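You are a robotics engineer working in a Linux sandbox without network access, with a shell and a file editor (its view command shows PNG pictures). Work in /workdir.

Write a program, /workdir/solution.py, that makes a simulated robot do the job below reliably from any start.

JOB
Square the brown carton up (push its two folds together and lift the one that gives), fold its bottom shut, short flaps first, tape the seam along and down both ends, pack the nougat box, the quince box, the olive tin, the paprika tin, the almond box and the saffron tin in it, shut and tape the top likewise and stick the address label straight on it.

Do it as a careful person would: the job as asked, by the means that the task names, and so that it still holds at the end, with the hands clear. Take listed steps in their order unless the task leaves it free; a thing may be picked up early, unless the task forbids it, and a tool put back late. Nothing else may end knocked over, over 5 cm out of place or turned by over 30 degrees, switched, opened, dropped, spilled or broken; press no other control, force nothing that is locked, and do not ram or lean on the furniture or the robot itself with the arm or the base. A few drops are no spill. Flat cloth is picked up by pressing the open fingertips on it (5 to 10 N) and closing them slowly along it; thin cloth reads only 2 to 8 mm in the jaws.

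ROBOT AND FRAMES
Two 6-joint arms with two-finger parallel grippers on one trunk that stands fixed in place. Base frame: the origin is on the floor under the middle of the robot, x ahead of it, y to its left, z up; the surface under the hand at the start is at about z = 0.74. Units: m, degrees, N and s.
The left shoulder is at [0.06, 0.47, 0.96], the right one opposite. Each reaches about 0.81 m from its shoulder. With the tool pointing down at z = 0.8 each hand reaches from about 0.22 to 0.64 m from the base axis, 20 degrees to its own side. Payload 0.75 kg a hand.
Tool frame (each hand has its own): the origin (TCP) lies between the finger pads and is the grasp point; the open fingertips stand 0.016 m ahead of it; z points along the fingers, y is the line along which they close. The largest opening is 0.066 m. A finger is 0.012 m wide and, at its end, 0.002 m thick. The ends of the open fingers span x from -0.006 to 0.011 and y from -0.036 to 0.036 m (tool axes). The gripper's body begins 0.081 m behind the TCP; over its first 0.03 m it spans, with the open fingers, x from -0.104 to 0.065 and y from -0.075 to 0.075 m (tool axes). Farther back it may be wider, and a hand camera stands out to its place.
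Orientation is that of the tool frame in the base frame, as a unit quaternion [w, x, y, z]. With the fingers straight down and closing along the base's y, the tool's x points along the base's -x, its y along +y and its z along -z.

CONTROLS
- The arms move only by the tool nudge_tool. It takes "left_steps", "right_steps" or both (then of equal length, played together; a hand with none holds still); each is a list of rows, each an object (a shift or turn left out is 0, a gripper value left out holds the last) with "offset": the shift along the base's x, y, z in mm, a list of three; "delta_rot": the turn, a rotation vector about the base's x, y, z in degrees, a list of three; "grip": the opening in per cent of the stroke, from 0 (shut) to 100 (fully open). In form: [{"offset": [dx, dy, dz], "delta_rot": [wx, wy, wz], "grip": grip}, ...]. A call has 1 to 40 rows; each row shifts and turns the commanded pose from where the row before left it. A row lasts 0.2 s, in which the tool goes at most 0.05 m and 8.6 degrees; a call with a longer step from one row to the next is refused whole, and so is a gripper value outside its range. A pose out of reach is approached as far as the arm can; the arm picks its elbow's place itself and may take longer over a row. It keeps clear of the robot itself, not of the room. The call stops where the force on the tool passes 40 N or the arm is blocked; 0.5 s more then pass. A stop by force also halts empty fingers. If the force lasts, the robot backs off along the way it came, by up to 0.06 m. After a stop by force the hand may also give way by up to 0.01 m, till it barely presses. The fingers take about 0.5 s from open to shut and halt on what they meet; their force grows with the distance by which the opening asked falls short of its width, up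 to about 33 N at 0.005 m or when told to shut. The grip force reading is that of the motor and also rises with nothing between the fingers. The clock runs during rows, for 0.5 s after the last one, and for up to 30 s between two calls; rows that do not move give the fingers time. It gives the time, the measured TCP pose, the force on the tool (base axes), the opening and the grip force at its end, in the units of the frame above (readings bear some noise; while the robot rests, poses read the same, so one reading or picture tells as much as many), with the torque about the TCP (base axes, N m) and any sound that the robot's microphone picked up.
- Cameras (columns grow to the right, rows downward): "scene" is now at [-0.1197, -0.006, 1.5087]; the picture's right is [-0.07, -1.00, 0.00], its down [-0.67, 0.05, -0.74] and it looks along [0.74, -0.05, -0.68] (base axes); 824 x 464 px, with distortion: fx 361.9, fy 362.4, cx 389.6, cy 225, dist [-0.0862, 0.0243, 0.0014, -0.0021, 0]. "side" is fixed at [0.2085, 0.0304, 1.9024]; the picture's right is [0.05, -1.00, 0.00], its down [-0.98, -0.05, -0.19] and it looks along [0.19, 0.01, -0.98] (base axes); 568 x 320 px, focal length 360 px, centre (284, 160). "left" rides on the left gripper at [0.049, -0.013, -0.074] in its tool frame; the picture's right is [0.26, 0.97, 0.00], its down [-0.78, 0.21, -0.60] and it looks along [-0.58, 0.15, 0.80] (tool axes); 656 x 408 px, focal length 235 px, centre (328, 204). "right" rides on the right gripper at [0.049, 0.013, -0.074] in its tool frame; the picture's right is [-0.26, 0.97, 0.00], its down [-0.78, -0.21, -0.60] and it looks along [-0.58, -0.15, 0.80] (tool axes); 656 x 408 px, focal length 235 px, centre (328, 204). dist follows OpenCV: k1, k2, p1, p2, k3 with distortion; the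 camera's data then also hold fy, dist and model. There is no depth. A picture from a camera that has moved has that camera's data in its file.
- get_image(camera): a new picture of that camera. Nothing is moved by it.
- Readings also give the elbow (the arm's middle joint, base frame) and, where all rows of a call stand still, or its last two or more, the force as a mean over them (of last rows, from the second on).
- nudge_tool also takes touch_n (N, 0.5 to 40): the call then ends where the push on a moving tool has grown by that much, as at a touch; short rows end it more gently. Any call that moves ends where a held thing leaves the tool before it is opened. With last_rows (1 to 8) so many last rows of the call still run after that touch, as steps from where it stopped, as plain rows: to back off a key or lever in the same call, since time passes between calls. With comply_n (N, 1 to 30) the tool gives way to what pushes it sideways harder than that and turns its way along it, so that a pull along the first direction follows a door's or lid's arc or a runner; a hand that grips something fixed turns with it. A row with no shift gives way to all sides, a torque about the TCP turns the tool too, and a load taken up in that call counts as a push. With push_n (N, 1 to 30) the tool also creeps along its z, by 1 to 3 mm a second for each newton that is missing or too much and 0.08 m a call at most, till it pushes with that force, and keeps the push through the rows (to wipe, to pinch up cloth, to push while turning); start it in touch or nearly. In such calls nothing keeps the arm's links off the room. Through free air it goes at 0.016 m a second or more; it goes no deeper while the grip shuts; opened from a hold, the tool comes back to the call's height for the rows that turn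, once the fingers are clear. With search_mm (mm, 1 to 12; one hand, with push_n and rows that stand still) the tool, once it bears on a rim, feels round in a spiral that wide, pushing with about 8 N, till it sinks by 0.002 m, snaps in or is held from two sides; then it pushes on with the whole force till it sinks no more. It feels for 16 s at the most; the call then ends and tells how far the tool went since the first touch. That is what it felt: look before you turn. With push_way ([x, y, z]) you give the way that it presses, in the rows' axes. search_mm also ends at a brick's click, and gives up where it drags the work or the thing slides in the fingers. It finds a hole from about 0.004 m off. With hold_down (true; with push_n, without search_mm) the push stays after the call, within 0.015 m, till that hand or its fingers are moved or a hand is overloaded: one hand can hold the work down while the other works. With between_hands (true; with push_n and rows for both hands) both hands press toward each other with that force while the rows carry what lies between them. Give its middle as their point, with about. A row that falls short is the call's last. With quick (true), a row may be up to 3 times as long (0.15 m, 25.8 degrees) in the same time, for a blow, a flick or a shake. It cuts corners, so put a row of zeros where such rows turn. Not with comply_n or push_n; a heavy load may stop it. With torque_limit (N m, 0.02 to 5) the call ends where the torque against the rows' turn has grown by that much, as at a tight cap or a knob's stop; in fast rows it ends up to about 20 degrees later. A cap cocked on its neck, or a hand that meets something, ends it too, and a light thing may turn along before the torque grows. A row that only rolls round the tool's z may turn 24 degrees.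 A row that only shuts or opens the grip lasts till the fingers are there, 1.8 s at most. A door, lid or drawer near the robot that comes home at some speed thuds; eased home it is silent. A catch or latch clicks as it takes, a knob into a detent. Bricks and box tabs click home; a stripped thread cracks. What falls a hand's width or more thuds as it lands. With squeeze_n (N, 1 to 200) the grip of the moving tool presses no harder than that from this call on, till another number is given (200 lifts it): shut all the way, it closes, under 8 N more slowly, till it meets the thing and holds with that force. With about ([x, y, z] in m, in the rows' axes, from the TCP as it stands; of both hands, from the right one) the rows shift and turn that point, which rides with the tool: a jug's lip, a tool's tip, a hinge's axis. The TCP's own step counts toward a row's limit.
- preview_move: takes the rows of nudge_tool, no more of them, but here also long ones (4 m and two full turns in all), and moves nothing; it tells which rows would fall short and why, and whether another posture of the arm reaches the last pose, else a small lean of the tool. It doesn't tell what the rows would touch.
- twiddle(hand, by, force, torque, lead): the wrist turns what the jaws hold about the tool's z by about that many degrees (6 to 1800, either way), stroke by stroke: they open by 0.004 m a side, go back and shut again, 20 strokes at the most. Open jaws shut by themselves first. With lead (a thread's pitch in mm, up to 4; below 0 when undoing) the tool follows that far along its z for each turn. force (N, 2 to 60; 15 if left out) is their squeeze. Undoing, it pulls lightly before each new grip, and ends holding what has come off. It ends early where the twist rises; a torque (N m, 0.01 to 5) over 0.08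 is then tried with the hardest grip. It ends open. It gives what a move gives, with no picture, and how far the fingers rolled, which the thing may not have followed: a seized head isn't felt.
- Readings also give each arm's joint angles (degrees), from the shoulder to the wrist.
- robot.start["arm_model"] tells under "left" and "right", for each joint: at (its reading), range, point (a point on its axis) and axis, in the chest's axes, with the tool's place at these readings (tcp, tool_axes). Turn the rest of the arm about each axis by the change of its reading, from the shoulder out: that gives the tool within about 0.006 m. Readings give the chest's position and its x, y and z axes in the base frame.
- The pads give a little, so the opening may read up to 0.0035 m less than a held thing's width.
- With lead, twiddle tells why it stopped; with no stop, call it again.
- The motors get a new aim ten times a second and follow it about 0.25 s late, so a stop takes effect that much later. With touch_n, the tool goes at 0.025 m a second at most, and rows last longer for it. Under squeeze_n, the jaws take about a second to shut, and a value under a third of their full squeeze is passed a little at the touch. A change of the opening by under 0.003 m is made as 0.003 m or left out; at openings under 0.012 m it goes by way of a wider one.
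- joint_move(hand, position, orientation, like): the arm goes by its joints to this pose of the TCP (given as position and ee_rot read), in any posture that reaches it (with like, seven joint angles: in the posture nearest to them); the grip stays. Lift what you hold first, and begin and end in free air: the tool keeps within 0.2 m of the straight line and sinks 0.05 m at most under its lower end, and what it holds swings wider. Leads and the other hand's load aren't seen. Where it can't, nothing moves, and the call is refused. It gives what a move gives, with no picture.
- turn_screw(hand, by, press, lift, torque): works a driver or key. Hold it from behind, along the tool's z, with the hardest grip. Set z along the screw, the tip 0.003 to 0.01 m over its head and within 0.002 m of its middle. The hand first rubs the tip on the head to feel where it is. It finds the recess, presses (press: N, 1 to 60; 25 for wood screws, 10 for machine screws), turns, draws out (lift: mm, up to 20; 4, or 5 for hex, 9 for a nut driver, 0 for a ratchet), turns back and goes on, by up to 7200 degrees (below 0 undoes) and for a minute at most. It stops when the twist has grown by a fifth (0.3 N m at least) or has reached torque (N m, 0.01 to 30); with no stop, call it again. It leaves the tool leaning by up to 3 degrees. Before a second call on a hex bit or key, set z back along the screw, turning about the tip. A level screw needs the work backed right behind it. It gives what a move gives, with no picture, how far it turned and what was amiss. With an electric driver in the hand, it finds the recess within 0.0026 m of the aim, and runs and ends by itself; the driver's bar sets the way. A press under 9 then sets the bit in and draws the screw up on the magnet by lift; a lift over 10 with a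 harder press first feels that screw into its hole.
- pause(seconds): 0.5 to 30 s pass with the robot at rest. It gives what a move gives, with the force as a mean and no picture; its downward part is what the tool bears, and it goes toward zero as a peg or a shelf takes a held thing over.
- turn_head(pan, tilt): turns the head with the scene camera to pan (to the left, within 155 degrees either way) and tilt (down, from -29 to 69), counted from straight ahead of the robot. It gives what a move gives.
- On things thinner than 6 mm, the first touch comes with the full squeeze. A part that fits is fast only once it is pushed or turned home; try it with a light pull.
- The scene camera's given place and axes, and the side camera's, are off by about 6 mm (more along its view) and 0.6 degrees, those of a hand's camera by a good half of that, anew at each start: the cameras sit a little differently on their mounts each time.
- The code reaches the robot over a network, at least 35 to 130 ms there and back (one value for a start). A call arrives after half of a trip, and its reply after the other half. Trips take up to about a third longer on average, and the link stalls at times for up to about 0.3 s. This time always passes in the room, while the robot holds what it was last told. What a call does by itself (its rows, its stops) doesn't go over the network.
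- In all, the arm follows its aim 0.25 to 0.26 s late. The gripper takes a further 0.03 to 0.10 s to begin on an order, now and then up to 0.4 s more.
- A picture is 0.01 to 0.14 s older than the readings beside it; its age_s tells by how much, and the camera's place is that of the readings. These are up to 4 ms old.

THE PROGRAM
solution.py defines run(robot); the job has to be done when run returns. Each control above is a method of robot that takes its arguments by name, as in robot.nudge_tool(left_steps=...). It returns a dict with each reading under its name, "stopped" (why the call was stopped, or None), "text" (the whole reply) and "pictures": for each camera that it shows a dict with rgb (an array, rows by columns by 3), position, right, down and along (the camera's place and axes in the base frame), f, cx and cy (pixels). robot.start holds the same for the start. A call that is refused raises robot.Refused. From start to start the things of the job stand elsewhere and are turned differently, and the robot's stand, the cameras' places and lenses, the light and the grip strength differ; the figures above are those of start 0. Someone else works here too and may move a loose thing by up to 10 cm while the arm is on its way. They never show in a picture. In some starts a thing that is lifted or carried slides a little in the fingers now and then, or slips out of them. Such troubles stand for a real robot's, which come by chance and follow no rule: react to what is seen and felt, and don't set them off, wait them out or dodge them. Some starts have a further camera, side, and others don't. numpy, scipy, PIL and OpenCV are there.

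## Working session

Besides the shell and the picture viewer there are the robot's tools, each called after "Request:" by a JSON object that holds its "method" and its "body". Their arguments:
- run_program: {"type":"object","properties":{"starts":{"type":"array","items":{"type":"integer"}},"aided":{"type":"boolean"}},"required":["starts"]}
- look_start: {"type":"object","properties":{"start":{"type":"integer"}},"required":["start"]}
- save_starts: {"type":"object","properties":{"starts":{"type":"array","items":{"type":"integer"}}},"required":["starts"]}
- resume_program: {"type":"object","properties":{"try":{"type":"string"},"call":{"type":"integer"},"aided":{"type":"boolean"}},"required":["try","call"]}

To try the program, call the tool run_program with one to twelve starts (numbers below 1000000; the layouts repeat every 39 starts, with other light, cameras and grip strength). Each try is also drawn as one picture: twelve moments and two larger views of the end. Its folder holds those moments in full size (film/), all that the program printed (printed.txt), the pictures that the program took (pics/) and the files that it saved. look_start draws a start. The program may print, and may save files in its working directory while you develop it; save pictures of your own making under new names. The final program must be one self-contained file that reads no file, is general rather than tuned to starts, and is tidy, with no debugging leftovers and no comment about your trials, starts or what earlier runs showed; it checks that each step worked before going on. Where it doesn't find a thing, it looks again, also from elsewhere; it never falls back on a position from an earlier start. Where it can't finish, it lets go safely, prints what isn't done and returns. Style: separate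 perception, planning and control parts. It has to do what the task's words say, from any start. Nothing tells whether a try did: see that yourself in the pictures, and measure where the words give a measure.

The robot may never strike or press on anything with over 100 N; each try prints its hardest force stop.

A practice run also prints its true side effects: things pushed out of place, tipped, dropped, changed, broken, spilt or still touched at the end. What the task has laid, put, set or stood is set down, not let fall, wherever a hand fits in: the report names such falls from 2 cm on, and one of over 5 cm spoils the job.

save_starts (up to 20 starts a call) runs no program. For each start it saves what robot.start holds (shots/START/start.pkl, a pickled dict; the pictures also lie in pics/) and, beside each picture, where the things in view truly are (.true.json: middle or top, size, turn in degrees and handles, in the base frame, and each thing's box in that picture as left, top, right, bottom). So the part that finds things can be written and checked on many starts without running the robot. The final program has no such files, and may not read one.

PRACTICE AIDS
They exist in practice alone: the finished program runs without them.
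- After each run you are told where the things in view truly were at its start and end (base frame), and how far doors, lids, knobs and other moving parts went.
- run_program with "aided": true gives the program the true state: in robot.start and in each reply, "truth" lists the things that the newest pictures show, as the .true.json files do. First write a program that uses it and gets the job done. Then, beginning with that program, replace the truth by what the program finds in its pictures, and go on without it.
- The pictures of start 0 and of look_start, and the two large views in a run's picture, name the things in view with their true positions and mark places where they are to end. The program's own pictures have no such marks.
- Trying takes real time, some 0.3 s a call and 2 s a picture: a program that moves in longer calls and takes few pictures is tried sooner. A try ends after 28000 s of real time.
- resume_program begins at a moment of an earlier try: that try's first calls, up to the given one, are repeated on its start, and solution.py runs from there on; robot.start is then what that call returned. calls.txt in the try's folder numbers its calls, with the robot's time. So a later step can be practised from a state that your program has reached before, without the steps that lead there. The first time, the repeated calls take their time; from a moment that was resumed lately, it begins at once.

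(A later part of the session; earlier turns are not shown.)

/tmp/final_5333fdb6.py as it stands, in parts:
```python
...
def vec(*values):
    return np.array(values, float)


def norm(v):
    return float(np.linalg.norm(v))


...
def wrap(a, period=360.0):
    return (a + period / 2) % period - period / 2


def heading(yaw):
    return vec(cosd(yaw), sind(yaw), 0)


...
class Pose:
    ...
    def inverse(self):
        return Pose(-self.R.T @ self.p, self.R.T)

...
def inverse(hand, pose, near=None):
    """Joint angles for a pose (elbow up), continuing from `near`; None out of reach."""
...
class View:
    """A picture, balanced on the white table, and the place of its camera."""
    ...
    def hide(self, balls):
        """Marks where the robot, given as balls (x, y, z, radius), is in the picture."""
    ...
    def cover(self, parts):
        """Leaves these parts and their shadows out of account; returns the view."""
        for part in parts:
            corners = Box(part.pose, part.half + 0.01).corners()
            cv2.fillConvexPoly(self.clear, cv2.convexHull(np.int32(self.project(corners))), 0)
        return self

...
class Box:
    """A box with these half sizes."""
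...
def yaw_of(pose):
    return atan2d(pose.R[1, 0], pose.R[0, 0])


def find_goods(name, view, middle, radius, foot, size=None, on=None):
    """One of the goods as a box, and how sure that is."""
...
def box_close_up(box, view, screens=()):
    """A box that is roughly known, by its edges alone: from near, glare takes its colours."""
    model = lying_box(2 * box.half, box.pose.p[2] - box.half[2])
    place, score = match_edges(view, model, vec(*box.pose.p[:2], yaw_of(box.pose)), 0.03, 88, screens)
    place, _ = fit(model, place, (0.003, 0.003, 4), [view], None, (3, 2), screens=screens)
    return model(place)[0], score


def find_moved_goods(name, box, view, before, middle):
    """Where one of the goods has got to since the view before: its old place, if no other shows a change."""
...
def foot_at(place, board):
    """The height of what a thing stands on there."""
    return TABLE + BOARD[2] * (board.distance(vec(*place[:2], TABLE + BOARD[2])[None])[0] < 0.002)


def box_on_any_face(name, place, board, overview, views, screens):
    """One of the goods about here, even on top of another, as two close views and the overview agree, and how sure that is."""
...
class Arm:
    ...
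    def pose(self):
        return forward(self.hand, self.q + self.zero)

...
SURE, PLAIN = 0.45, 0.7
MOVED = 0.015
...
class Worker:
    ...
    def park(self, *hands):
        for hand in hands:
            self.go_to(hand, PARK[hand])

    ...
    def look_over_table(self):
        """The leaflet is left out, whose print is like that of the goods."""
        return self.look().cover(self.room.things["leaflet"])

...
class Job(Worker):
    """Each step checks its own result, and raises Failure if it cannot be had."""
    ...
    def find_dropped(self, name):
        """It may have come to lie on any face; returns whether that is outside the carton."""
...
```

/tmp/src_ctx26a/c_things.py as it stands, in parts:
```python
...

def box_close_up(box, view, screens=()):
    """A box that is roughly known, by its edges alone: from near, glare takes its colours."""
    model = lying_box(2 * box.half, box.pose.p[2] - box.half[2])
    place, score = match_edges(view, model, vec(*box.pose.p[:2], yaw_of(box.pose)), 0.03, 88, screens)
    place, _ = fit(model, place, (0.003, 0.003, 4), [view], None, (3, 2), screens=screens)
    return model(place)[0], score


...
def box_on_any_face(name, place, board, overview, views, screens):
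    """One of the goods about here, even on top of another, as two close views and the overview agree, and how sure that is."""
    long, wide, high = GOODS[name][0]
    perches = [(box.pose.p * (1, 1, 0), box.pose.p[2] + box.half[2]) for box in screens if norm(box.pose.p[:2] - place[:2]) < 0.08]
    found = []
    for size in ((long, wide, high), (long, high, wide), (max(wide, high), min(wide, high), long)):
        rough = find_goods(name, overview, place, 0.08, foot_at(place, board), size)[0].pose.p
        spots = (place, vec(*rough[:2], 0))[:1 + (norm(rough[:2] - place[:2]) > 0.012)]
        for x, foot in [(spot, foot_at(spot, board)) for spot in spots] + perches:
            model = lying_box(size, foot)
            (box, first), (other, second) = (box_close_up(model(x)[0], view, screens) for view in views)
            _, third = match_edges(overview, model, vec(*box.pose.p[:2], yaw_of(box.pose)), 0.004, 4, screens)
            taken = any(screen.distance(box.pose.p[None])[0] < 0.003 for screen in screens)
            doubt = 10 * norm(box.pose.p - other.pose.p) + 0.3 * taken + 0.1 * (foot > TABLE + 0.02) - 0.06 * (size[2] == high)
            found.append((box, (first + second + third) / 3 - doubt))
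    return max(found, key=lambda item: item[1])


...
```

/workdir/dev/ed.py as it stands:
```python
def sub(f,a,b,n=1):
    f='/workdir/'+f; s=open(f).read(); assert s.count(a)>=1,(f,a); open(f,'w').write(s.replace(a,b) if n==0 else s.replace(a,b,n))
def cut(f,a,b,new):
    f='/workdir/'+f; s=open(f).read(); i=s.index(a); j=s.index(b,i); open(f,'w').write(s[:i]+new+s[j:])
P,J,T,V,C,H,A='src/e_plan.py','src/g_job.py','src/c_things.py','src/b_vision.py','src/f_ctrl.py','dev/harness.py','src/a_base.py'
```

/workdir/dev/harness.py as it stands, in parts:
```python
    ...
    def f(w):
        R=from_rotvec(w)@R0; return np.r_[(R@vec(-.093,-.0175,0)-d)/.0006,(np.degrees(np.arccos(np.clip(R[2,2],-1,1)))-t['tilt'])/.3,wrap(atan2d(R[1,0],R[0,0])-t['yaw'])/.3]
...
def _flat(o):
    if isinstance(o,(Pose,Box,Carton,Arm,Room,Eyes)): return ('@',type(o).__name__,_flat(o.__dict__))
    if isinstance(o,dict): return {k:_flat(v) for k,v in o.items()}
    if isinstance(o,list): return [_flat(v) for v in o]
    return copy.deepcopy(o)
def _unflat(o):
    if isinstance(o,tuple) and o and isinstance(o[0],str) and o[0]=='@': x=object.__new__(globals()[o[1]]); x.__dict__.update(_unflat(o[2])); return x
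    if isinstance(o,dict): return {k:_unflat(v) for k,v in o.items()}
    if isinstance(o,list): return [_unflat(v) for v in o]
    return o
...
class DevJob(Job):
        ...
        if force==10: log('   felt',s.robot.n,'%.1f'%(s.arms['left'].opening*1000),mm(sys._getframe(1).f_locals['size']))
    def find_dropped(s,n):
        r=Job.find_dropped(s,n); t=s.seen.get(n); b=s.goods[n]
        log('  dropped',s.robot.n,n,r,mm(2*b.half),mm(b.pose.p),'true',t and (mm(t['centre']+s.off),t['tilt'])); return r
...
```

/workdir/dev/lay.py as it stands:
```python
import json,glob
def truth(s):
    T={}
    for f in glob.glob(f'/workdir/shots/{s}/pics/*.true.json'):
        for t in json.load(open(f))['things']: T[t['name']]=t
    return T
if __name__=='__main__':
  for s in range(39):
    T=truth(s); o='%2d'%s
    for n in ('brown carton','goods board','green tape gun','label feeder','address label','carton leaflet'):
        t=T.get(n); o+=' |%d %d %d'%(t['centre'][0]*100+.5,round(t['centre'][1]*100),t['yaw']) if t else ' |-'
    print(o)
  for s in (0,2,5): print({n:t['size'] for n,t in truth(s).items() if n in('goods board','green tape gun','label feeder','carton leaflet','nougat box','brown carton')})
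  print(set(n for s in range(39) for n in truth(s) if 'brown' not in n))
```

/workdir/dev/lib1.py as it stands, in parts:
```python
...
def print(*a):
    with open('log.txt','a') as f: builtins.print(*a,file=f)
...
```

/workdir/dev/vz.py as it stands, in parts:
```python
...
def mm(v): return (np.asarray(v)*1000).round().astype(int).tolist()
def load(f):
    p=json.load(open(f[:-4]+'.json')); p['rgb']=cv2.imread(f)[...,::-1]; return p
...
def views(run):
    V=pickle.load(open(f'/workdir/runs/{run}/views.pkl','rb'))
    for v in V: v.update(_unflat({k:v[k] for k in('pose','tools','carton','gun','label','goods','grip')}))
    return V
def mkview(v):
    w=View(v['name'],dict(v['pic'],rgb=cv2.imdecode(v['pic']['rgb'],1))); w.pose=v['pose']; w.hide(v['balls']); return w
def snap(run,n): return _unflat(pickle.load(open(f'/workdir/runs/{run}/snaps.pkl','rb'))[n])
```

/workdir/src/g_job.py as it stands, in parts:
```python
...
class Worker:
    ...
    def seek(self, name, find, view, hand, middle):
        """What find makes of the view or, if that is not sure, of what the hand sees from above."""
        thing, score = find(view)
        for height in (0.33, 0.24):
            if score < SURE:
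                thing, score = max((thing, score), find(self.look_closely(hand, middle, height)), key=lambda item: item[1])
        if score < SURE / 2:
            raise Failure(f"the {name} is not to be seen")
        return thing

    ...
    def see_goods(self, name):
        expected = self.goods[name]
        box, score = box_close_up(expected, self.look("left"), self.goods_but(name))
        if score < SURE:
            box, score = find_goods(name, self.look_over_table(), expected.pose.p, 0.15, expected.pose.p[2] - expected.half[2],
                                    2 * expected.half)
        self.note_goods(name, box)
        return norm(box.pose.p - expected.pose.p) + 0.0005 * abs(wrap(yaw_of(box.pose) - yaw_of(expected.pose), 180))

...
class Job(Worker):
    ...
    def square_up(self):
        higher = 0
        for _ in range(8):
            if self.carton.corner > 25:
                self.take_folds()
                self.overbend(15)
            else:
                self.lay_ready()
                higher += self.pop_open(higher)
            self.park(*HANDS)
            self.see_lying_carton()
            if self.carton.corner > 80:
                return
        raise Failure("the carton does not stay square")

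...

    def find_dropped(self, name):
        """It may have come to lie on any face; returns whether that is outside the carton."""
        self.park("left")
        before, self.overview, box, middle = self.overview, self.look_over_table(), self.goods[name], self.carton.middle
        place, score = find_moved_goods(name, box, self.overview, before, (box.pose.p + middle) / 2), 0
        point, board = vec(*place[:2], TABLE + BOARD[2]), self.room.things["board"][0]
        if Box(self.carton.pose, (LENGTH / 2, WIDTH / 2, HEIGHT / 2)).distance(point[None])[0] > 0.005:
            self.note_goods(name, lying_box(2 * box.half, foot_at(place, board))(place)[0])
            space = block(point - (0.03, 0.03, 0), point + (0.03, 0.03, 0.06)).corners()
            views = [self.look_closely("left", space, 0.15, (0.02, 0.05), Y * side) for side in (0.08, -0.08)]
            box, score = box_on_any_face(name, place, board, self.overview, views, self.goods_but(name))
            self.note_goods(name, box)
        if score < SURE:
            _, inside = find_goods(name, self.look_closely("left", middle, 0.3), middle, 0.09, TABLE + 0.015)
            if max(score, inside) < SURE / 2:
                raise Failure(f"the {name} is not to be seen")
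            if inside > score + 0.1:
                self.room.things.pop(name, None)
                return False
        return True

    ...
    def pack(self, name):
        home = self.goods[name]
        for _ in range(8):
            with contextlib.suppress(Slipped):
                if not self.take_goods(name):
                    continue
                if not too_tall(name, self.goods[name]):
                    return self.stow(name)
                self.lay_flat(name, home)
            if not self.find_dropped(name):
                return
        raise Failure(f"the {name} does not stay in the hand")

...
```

View /workdir/tmp/a.png

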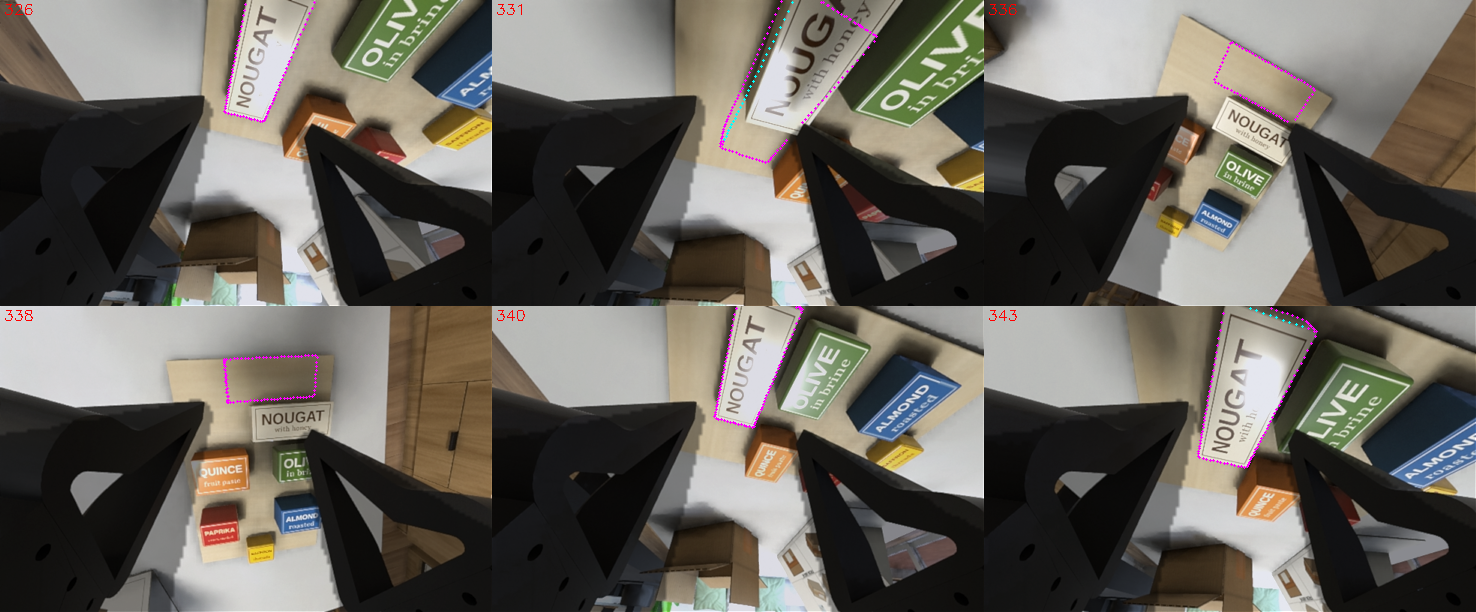

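View /workdir/tmp/b.png

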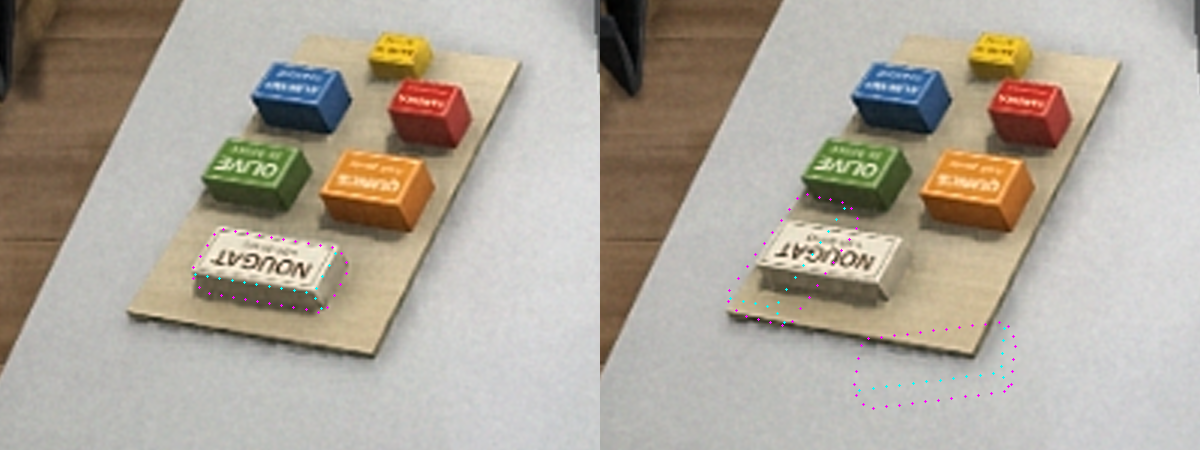

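```bash
cd /workdir && export PYTHONPATH=dev:tmp:$PYTHONPATH OMP_NUM_THREADS=1; nproc; ls runs/*/views.pkl | wc -l; cat > tmp/g2.py <<'E'
from vz import *
from multiprocessing import Pool
def one(f):
    run=f.split('/')[1]; o=[]
    try: V=views(run)
    except Exception: return o
    for v in V:
        if v['by'][0]=='see_goods' or v['by'][0]=='look_over_table' or 'find_dropped' in v['by'][:2]:
            if v['T']: o.append(dict(_flat({k:v[k] for k in('pose','carton','goods')}),**{k:v[k] for k in('name','n','by','pic','T','off','balls')},run=run))
    if o:
        S=pickle.load(open(f'runs/{run}/snaps.pkl','rb')); r=list(S.values())[-1]['room'][2]['things']
        for v in o: v['room']={k:r.get(k) for k in('board','leaflet')}
    return o
F=[f for f in sorted(glob.glob('runs/*/views.pkl')) if int(f.split('/')[1][:3])>=100]
with Pool(4) as p: D=sum(p.map(one,F),[])
pickle.dump(D,open('tmp/goodsviews.pkl','wb'))
import collections
print(len(F),collections.Counter((v['name'],*v['by'][:2]) for v in D))
E
time python3 tmp/g2.py
```

```text
1
155multiprocessing.pool.RemoteTraceback: 
"""
Traceback (most recent call last):
  File "/workdir/tmp/g2.py", line 9, in one
    if v['T']: o.append(dict(_flat({k:v[k] for k in('pose','carton','goods')}),**{k:v[k] for k in('name','n','by','pic','T','off','balls')},run=run))
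                             ^^^^^
NameError: name '_flat' is not defined. Did you mean: 'float'?
"""

The above exception was the direct cause of the following exception:

Traceback (most recent call last):
  File "/workdir/tmp/g2.py", line 15, in <module>
    with Pool(4) as p: D=sum(p.map(one,F),[])
                             ~~~~~^^^^^^^
NameError: name '_flat' is not defined

real	0m2.089s
user	0m1.145s
sys	0m1.722s
```

```bash
cd /workdir && export PYTHONPATH=dev:tmp:$PYTHONPATH OMP_NUM_THREADS=1; sed -i 's/^from vz import \*/from vz import *; from vz import _flat/; s/^with Pool(4) as p: D=sum(p.map(one,F),\[\])/D=sum(map(one,F),[])/' tmp/g2.py; time python3 tmp/g2.py
```

```text
103 Counter({('left', 'see_goods', '<lambda>'): 419, ('left', 'see_goods', 'take_goods'): 284, ('left', 'look_closely', 'find_dropped'): 142, ('scene', 'look_over_table', 'pack_all'): 43, ('scene', 'find_dropped', 'find_dropped'): 38, ('scene', 'look_over_table', 'find_dropped'): 31, ('scene', 'look_over_table', 'see_goods'): 15, ('scene', 'find_dropped', 'pack'): 2})
real	0m8.410s
user	0m4.175s
sys	0m3.450s
```

```bash
cd /workdir && export PYTHONPATH=dev:tmp:$PYTHONPATH OMP_NUM_THREADS=1; cat > tmp/g3.py <<'E'
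from vz import *; from vz import _unflat
D=pickle.load(open('tmp/goodsviews.pkl','rb')); rng=np.random.default_rng(0); R=[]
L=[v for v in D if v['by'][0]=='see_goods' and int(v['run'][:3])>=112]
print(len(L)); t0=time.time()
for v in L[::3]:
    v=dict(v,**_unflat({k:v[k] for k in('pose','goods')})); name=next(iter(v['goods'])); t=v['T'].get(name)
    if not t or t['tilt']>5: continue
    w=mkview(v); b=v['goods'][name]; sc=[x for k,x in v['goods'].items() if k!=name]; c=t['centre']+v['off']
    b2,s=box_close_up(b,w,sc); sh=heading(rng.uniform(0,360))*rng.uniform(.035,.1)
    b3,s3=box_close_up(Box(b.pose+sh,b.half),w,sc)
    R.append((norm(b2.pose.p-c),s,norm(b3.pose.p-c),s3,norm(b3.pose.p-b.pose.p-sh)+.0005*abs(wrap(yaw_of(b3.pose)-yaw_of(b.pose),180))))
R=np.array(R); np.set_printoptions(precision=2)
print(len(R),time.time()-t0); print('right',np.sort(R[R[:,0]<.012,1])[:20]); print('wrong',R[R[:,0]>=.012,:2])
print('shifted, wrong',np.sort(R[R[:,2]>.012,3])[::-1][:40]); print('and taken as unmoved',R[(R[:,2]>.012)&(R[:,4]<MOVED),3])
E
time python3 tmp/g3.py
```

```text
623
205 329.3000240325928
right [0.46 0.48 0.54 0.55 0.59 0.61 0.61 0.61 0.62 0.62 0.62 0.62 0.63 0.63 0.64 0.64 0.64 0.65 0.65 0.65]
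wrong [[0.09 0.35]
 [0.03 0.6 ]
 [0.02 0.62]
 [0.05 0.39]
 [0.02 0.35]
 [0.01 0.61]
 [0.03 0.45]]
shifted, wrong [0.92 0.9  0.88 0.85 0.83 0.83 0.81 0.8  0.79 0.79 0.79 0.78 0.78 0.78 0.78 0.77 0.76 0.75 0.74 0.73 0.72 0.72 0.71 0.71 0.71 0.7  0.7  0.7  0.69 0.68 0.68 0.67 0.66 0.66 0.65 0.65 0.64 0.64 0.63
 0.62]
and taken as unmoved [ 0.71  0.46 -1.   -1.    0.39 -1.   -1.    0.55 -1.    0.65 -1.   -1.   -1.   -1.   -1.    0.92 -1.    0.34 -1.  ]
real	5m30.381s
user	5m54.437s
sys	0m16.073s
```

```bash
cd /workdir && export PYTHONPATH=dev:tmp:$PYTHONPATH OMP_NUM_THREADS=1; cat > tmp/g4.py <<'E'
from vz import *; from vz import _unflat
D=pickle.load(open('tmp/goodsviews.pkl','rb'))
U=lambda v: dict(v,**_unflat({k:v[k] for k in('pose','goods')}))
mv=lambda a,b: norm(a.pose.p-b.pose.p)+.0005*abs(wrap(yaw_of(a.pose)-yaw_of(b.pose),180))
for v,n in zip(D,D[1:]):
    if v['by'][0]!='see_goods' or v['run']!=n['run']: continue
    v,n=U(v),U(n); name=next(iter(v['goods'])); b=v['goods'][name]; t=v['T'].get(name)
    fb=n['by'][1]=='see_goods'
    if not(fb or name in n['goods'] and mv(b,n['goods'][name])>MOVED): continue
    b2,s=box_close_up(b,mkview(v),[x for k,x in v['goods'].items() if k!=name]); c=t and t['centre']+v['off']
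    print(v['run'],v['n'],name[:6],v['by'][1][:5],'FB' if fb else '  ','moved %d score %.2f'%(mv(b,b2)*1000,s),t and 'exp err %d fit err %d tilt %d'%(norm(b.pose.p-c)*1000,norm(b2.pose.p-c)*1000,t['tilt']),mm(2*b.half))
E
time python3 tmp/g4.py; sed -n 86,131p src/g_job.py
```

```text
106_start127 82 nougat <lamb    moved 0 score 0.88 exp err 2 fit err 2 tilt 0 [100, 42, 24]
106_start127 187 olive  <lamb    moved 3 score 0.75 exp err 2 fit err 4 tilt 0 [66, 44, 30]
106_start127 217 paprik <lamb    moved 3 score 0.72 exp err 4 fit err 4 tilt 0 [50, 36, 40]
106_start127 232 almond <lamb    moved 25 score 0.81 exp err 21 fit err 6 tilt 0 [60, 40, 36]
106_start127 267 almond <lamb    moved 1 score 0.94 exp err 4 fit err 5 tilt 0 [60, 40, 36]
106_start128 49 nougat <lamb    moved 26 score 0.70 exp err 14 fit err 1 tilt 0 [100, 42, 24]
106_start128 89 nougat <lamb    moved 0 score 0.53 exp err 2 fit err 2 tilt 0 [100, 42, 24]
106_start128 159 quince <lamb    moved 0 score 0.78 exp err 2 fit err 2 tilt 0 [66, 46, 34]
106_start128 206 olive  <lamb    moved 6 score 0.72 exp err 7 fit err 3 tilt 0 [66, 44, 30]
106_start128 221 paprik <lamb    moved 49 score 0.64 exp err 2 fit err 21 tilt 0 [50, 36, 40]
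106_start128 223 paprik <lamb    moved 64 score 0.67 exp err 21 fit err 4 tilt 0 [50, 36, 40]
106_start128 248 almond <lamb    moved 22 score 0.91 exp err 5 fit err 3 tilt 0 [60, 40, 36]
106_start128 343 saffro <lamb    moved 18 score 0.69 exp err 2 fit err 2 tilt 0 [42, 34, 24]
106_start129 127 quince <lamb    moved 1 score 0.88 exp err 1 fit err 2 tilt 0 [66, 46, 34]
106_start129 142 olive  <lamb    moved 18 score 0.65 exp err 3 fit err 5 tilt 0 [66, 44, 30]
106_start129 216 olive  <lamb    moved 5 score 0.60 exp err 0 fit err 5 tilt 0 [66, 44, 30]
106_start129 231 paprik <lamb    moved 19 score 0.65 exp err 7 fit err 0 tilt 0 [50, 36, 40]
106_start129 252 paprik <lamb    moved 3 score 0.75 exp err 1 fit err 2 tilt 90 [40, 36, 50]
106_start129 264 almond <lamb    moved 16 score 0.86 exp err 3 fit err 2 tilt 0 [60, 40, 36]
106_start129 304 almond <lamb    moved 1 score 0.95 exp err 2 fit err 2 tilt 0 [60, 40, 36]
120_start401 321 paprik <lamb    moved 24 score 0.77 exp err 2 fit err 3 tilt 0 [50, 36, 40]
120_start401 337 almond <lamb    moved 23 score 0.87 exp err 7 fit err 2 tilt 0 [60, 40, 36]
120_start401 355 saffro <lamb    moved 19 score 0.70 exp err 2 fit err 2 tilt 0 [42, 34, 24]
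120_start402 347 olive  <lamb    moved 21 score 0.65 exp err 5 fit err 2 tilt 0 [66, 44, 30]
120_start403 394 olive  take_ FB moved 28 score 0.35 exp err 58 fit err 85 tilt 0 [66, 44, 30]
120_start403 440 almond <lamb    moved 17 score 0.79 exp err 8 fit err 3 tilt 0 [60, 40, 36]
120_start403 461 saffro <lamb    moved 15 score 0.77 exp err 8 fit err 2 tilt 0 [42, 34, 24]
120_start404 338 olive  <lamb    moved 22 score 0.77 exp err 7 fit err 0 tilt 0 [66, 44, 30]
120_start404 375 almond <lamb    moved 22 score 0.86 exp err 7 fit err 1 tilt 0 [60, 40, 36]
120_start405 361 olive  <lamb    moved 22 score 0.68 exp err 9 fit err 1 tilt 0 [66, 44, 30]
120_start405 432 olive  take_    moved 15 score 0.48 exp err 7 fit err 10 tilt 0 [66, 30, 44]
120_start405 507 almond <lamb    moved 19 score 0.95 exp err 8 fit err 0 tilt 0 [60, 40, 36]
120_start405 524 saffro <lamb    moved 17 score 0.70 exp err 5 fit err 1 tilt 0 [42, 34, 24]
120_start406 479 almond <lamb    moved 20 score 0.82 exp err 11 fit err 3 tilt 0 [60, 40, 36]
120_start406 499 saffro <lamb    moved 17 score 0.67 exp err 4 fit err 1 tilt 0 [42, 34, 24]
120_start407 374 saffro <lamb    moved 28 score 0.63 exp err 9 fit err 4 tilt 0 [42, 34, 24]
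120_start408 329 paprik <lamb    moved 20 score 0.64 exp err 5 fit err 6 tilt 0 [50, 36, 40]
120_start408 336 paprik take_ FB moved 61 score 0.26 exp err 96 fit err 63 tilt 0 [50, 36, 40]
120_start408 346 paprik <lamb    moved 19 score 0.63 exp err 7 fit err 1 tilt 0 [50, 36, 40]
120_start408 401 saffro <lamb    moved 36 score 0.68 exp err 5 fit err 13 tilt 0 [42, 34, 24]
120_start408 403 saffro <lamb    moved 49 score 0.67 exp err 13 fit err 7 tilt 0 [42, 34, 24]
120_start409 284 nougat take_ FB moved 30 score 0.39 exp err 39 fit err 48 tilt 0 [100, 42, 24]
120_start410 359 almond <lamb    moved 15 score 0.94 exp err 5 fit err 2 tilt 0 [60, 40, 36]
120_start410 376 saffro <lamb    moved 32 score 0.76 exp err 2 fit err 1 tilt 0 [42, 34, 24]
127_start404 338 olive  <lamb    moved 26 score 0.78 exp err 9 fit err 3 tilt 0 [66, 44, 30]
127_start404 375 almond <lamb    moved 28 score 0.82 exp err 9 fit err 1 tilt 0 [60, 40, 36]
127_start411 372 saffro <lamb    moved 22 score 0.73 exp err 10 fit err 4 tilt 0 [42, 34, 24]
127_start413 315 olive  <lamb    moved 23 score 0.61 exp err 8 fit err 0 tilt 0 [66, 44, 30]
127_start413 337 paprik take_ FB moved 61 score 0.26 exp err 65 fit err 56 tilt 0 [50, 36, 40]
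127_start413 361 almond <lamb    moved 22 score 0.81 exp err 6 fit err 0 tilt 0 [60, 40, 36]
127_start413 394 saffro <lamb    moved 17 score 0.77 exp err 2 fit err 0 tilt 0 [42, 34, 24]
127_start414 289 nougat take_    moved 30 score 0.69 exp err 31 fit err 1 tilt 0 [100, 42, 24]
127_start415 363 saffro <lamb    moved 24 score 0.64 exp err 6 fit err 4 tilt 0 [42, 34, 24]
127_start420 324 olive  <lamb    moved 17 score 0.61 exp err 4 fit err 3 tilt 0 [66, 44, 30]
127_start420 345 paprik take_ FB moved 71 score 0.29 exp err 49 fit err 41 tilt 0 [50, 36, 40]
127_start420 371 almond <lamb    moved 15 score 0.89 exp err 3 fit err 4 tilt 0 [60, 40, 36]
127_start420 389 saffro <lamb    moved 43 score 0.75 exp err 1 fit err 6 tilt 0 [42, 34, 24]
129_start465 311 almond <lamb    moved 21 score 0.87 exp err 14 fit err 1 tilt 0 [60, 40, 36]
129_start467 316 olive  <lamb    moved 19 score 0.84 exp err 7 fit err 4 tilt 0 [66, 44, 30]
129_start467 351 almond <lamb    moved 19 score 0.91 exp err 7 fit err 1 tilt 0 [60, 40, 36]
129_start467 372 saffro <lamb    moved 28 score 0.69 exp err 7 fit err 0 tilt 0 [42, 34, 24]
129_start472 247 nougat take_    moved 32 score 0.46 exp err 31 fit err 1 tilt 0 [100, 42, 24]
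137_start493 315 nougat take_    moved 27 score 0.59 exp err 39 fit err 12 tilt 0 [100, 42, 24]
137_start493 357 olive  <lamb    moved 25 score 0.71 exp err 14 fit err 0 tilt 0 [66, 44, 30]
137_start493 395 almond <lamb    moved 15 score 0.84 exp err 7 fit err 1 tilt 0 [60, 40, 36]
137_start493 415 saffro <lamb    moved 23 score 0.64 exp err 8 fit err 3 tilt 0 [42, 34, 24]
137_start503 327 nougat <lamb    moved 22 score 0.83 exp err 17 fit err 2 tilt 0 [100, 42, 24]
137_start503 414 almond <lamb    moved 20 score 0.85 exp err 9 fit err 3 tilt 0 [60, 40, 36]
138_start503 327 nougat <lamb FB moved 33 score 0.35 exp err 19 fit err 19 tilt 0 [100, 24, 42]
138_start503 335 nougat take_ FB moved 19 score 0.36 exp err 14 fit err 12 tilt 0 [100, 24, 42]
138_start503 369 quince <lamb    moved 16 score 0.86 exp err 13 fit err 2 tilt 0 [66, 46, 34]
138_start503 422 almond <lamb    moved 20 score 0.83 exp err 9 fit err 4 tilt 0 [60, 40, 36]
139_start504 523 paprik take_ FB moved 65 score 0.24 exp err 76 fit err 56 tilt 0 [50, 36, 40]
139_start504 550 paprik <lamb FB moved 37 score 0.30 exp err 57 fit err 42 tilt 90 [50, 36, 40]
139_start504 553 paprik <lamb FB moved 63 score 0.22 exp err 61 fit err 68 tilt 90 [50, 36, 40]
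139_start504 559 paprik take_ FB moved 34 score 0.25 exp err 60 fit err 53 tilt 90 [50, 36, 40]
139_start504 573 paprik <lamb FB moved 77 score 0.44 exp err 57 fit err 43 tilt 90 [50, 36, 40]
139_start504 576 paprik <lamb FB moved 66 score 0.33 exp err 58 fit err 42 tilt 90 [50, 36, 40]
139_start504 580 paprik take_ FB moved 45 score 0.30 exp err 57 fit err 52 tilt 90 [50, 36, 40]
139_start505 390 quince take_ FB moved 57 score 0.35 exp err 56 fit err 66 tilt 0 [66, 46, 34]
139_start506 406 paprik <lamb    moved 15 score 0.77 exp err 2 fit err 1 tilt 0 [50, 36, 40]
139_start506 453 saffro <lamb    moved 28 score 0.69 exp err 7 fit err 1 tilt 0 [42, 34, 24]
143_start532 360 saffro <lamb    moved 25 score 0.78 exp err 5 fit err 1 tilt 0 [42, 34, 24]
143_start578 345 saffro <lamb    moved 20 score 0.71 exp err 21 fit err 1 tilt 0 [42, 34, 24]
149_start602 331 nougat take_    moved 22 score 0.45 exp err 42 fit err 31 tilt 0 [100, 42, 24]
149_start602 423 saffro <lamb    moved 24 score 0.65 exp err 5 fit err 1 tilt 0 [42, 34, 24]

    def carrying(self, outcome):
        """Passes the outcome of a move on, unless a hand has lost its load in it."""
        for hand, arm in self.arms.items():
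            if self.loads[hand] is not None and (arm.opening < 0.012 or not outcome and self.body.grip(hand, 0) < 0.012):
                self.loads[hand] = self.taken[hand] = None
                raise Slipped(f"the {hand} hand has lost what it held")
        return outcome

    def work(self, strokes, first=0, last=None, step=0.008, **options):
        """Likewise, in touch with something."""
        return self.follow(strokes, first, last, step=step, free=False, **options)

    def back_off(self, hand, *offsets):
        """The hand stops pressing and goes through these offsets from where it is."""
        return self.follow({hand: [stop(self.arms[hand].goal + offset) for offset in (0 * Z, *offsets)]}, step=0.015)

    def withdraw(self, *hands):
        """The hands stop pressing and draw back, upward along their fingers."""
        tools = {h: self.arms[h].goal for h in hands}
        self.follow({h: [stop(tool + (Z * 0.5 - tool.R[:, 2]) * back) for back in (0, 0.05)] for h, tool in tools.items()}, step=0.012)

    def grasp(self, strokes, force, load=None):
        """Shuts the hand on a thing, at stop 2 of its stroke."""
        (hand, stroke), = strokes.items()
        self.body.grip(hand, 0, squeeze_n=force)
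        self.loads[hand], self.taken[hand] = load, stroke

    def release(self, hand, opening):
        self.loads[hand] = self.taken[hand] = None
        self.body.grip(hand, opening)

    def let_go(self):
        """Puts back what the hands hold, and takes them out of the way."""
        for hand in reversed(HANDS):
            with contextlib.suppress(Failure, self.robot.Refused):
                self.back_off(hand, Z * 0.04)
            with contextlib.suppress(Failure, self.robot.Refused):
                if self.taken[hand]:
                    strokes = {hand: self.taken[hand][::-1]}
                    self.approach(hand, [strokes[hand]], flips=(False, True), but=set(self.room.things) - {"platform"})
                    self.work(strokes, 1, -2)
                    self.release(hand, self.arms[hand].opening + 0.014)
                    self.follow(strokes, -2)
                self.park(hand)

real	1m12.457s
user	1m17.606s
sys	0m3.438s
```

```bash
cd /workdir && export PYTHONPATH=dev:tmp:$PYTHONPATH OMP_NUM_THREADS=1; python3 - <<'E'
from ed import *
sub(T,'''def box_close_up(box, view, screens=()):''','''def find_goods_again(name, view, middle, radius, foot, size, board):
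    """Likewise, on the board or beside it."""
    return max((find_goods(name, view, middle, radius, foot, size, on) for on in (None, board)), key=lambda item: item[1])


def box_close_up(box, view, screens=()):''')
sub(T,'rough = find_goods(name, overview, place, 0.08, foot_at(place, board), size)[0].pose.p','rough = find_goods_again(name, overview, place, 0.08, foot_at(place, board), size, board)[0].pose.p')
sub(J,'''            box, score = find_goods(name, self.look_over_table(), expected.pose.p, 0.15, expected.pose.p[2] - expected.half[2],
                                    2 * expected.half)
''','''            box, _ = find_goods_again(name, self.look_over_table(), expected.pose.p, 0.15, expected.pose.p[2] - expected.half[2],
                                      2 * expected.half, self.room.things["board"][0])
''')
sub(J,'''    def find_dropped(self, name):
        """It may have come to lie on any face; returns whether that is outside the carton."""
        self.park("left")
        before, self.overview, box, middle = self.overview, self.look_over_table(), self.goods[name], self.carton.middle
''','''    def find_strayed(self, name, box):
        """It has left the place of this box and may lie on any face; returns whether that is outside the carton."""
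        lifted = name not in self.room.things
        self.park("left")
        before, self.overview, middle = self.overview, self.look_over_table(), self.carton.middle
''')
sub(J,'''        if score < SURE:
            _, inside =''','''        if lifted and score < SURE:
            _, inside =''')
sub(J,'''        for _ in range(8):
            with contextlib.suppress(Slipped):''','''        for _ in range(8):
            box = self.goods[name]
            with contextlib.suppress(Slipped):''')
sub(J,'if not self.find_dropped(name):','if not self.find_strayed(name, box):')
sub(H,'''    def find_dropped(s,n):
        r=Job.find_dropped(s,n);''','''    def find_strayed(s,n,b):
        r=Job.find_strayed(s,n,b);''')
E
cat > tmp/g5.py <<'E'
from vz import *
V=views('149_start602'); S=[v for v in V if v['n']==324][0]; G=S['goods']; R=snap('149_start602',308)['room']; board=R.things['board'][0]
l=[v for v in V if v['n']==336][0]; w=mkview(l); corr=w.told.inverse()@w.pose
def sv(n):
    w=View('scene',load('runs/148_start602/pics/%d_scene.png'%n)); w.pose=S['pose']; w.hide(S['balls']); return w.cover(R.things['leaflet'])
def lv(n):
    x=View('left',load('runs/148_start602/pics/%d_left.png'%n)); x.pose=x.told@corr; x.clear=w.clear; return x
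a,b=sv(293),sv(300); N='nougat box'; box=G[N]; sc=[x for k,x in G.items() if k!=N]
x,s=find_goods_again(N,b,box.pose.p,.15,.75,2*box.half,board); print(mm(x.pose.p),yaw_of(x.pose),s)
p=find_moved_goods(N,box,b,a,(box.pose.p+S['carton'].middle)/2)
for q in (p,vec(.40,.42,80)):
    x,s=box_on_any_face(N,q,board,b,[lv(302),lv(304)],sc); print(mm(q[:2]),mm(x.pose.p),mm(2*x.half),yaw_of(x.pose),s)
# every recorded case: the rough place with the old and the new mask
from vz import _unflat
D=pickle.load(open('tmp/goodsviews.pkl','rb')); U=lambda v: dict(v,**_unflat({k:v[k] for k in('pose','goods','carton','room')}))
for i,v in enumerate(D):
    if v['by'][:2]!=['look_over_table','find_dropped']: continue
    j=[k for k in range(i) if D[k]['run']==v['run'] and D[k]['by'][0]=='look_over_table' and D[k]['by'][1]!='see_goods']
    if not j: continue
    v=U(v); name=next(iter(v['goods'])); t=v['T'].get(name); f=[U(x) for x in D[j[-1]:i] if x['by'][0]=='see_goods']; f=[x for x in f if next(iter(x['goods']))==name]
    if not f or not t: continue
    a,b=(mkview(x).cover(v['room']['leaflet']) for x in (U(D[j[-1]]),v)); c=(t['centre']+v['off'])[:2]
    print(v['run'],v['n'],name[:6],*[mm(norm(find_moved_goods(name,x,b,a,(x.pose.p+v['carton'].middle)/2)[:2]-c)) for x in (v['goods'][name],f[0]['goods'][name])])
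E
time python3 tmp/g5.py
```

```text
[428, 475, 762] 79.34571473206643 0.736515998840332
[443, 500] [427, 477, 762] [100, 42, 24] 79.04126735144682 0.7528420001684383
[400, 420] [427, 477, 762] [100, 42, 24] 79.05972618760504 0.7456737913867358
120_start402 304 nougat 9 7
120_start402 359 olive  5 8
120_start403 398 olive  7 9
120_start405 374 olive  11 20
120_start405 390 olive  28 14
120_start405 404 olive  22 8
120_start405 421 olive  9 9
120_start405 435 olive  10 14
120_start405 451 olive  6 13
120_start405 467 olive  21 11
120_start408 340 paprik 12 9
120_start408 360 paprik 5 7
120_start409 288 nougat 17 17
127_start404 313 quince 13 12
127_start413 341 paprik 7 9
127_start413 372 almond 6 10
127_start414 292 nougat 51 24
127_start419 377 almond 2 2
127_start420 349 paprik 10 9
129_start472 250 nougat 26 23
134_start464 697 saffro 10 11
137_start493 318 nougat 72 35
137_start503 357 quince 4 5
138_start503 339 nougat 20 22
138_start503 459 saffro 4 3
139_start504 527 paprik 5 6
139_start504 544 paprik 46 48
139_start504 565 paprik 46 45
139_start504 593 paprik 84 84
139_start505 394 quince 8 8
149_start602 334 nougat 64 27
real	0m26.840s
user	0m27.546s
sys	0m0.884s
```

```bash
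cd /workdir && cat src/*.py > solution.py; python3 tmp/unused.py | head -2; md5sum solution.py; diff /tmp/final_5333fdb6.py solution.py; grep -n "find_dropped" -r src dev/harness.py
```

```text
unused ['run']
undefined set()
bb278c4e6cb30e6a16c641fbc24bfa7f  solution.py
774a775,779
> def find_goods_again(name, view, middle, radius, foot, size, board):
>     """Likewise, on the board or beside it."""
>     return max((find_goods(name, view, middle, radius, foot, size, on) for on in (None, board)), key=lambda item: item[1])
> 
> 
808c813
<         rough = find_goods(name, overview, place, 0.08, foot_at(place, board), size)[0].pose.p
---
>         rough = find_goods_again(name, overview, place, 0.08, foot_at(place, board), size, board)[0].pose.p
2434,2435c2439,2440
<             box, score = find_goods(name, self.look_over_table(), expected.pose.p, 0.15, expected.pose.p[2] - expected.half[2],
<                                     2 * expected.half)
---
>             box, _ = find_goods_again(name, self.look_over_table(), expected.pose.p, 0.15, expected.pose.p[2] - expected.half[2],
>                                       2 * expected.half, self.room.things["board"][0])
3024,3025c3029,3031
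<     def find_dropped(self, name):
<         """It may have come to lie on any face; returns whether that is outside the carton."""
---
>     def find_strayed(self, name, box):
>         """It has left the place of this box and may lie on any face; returns whether that is outside the carton."""
>         lifted = name not in self.room.things
3027c3033
<         before, self.overview, box, middle = self.overview, self.look_over_table(), self.goods[name], self.carton.middle
---
>         before, self.overview, middle = self.overview, self.look_over_table(), self.carton.middle
3036c3042
<         if score < SURE:
---
>         if lifted and score < SURE:
3056a3063
>             box = self.goods[name]
3063c3070
<             if not self.find_dropped(name):
---
>             if not self.find_strayed(name, box):
```

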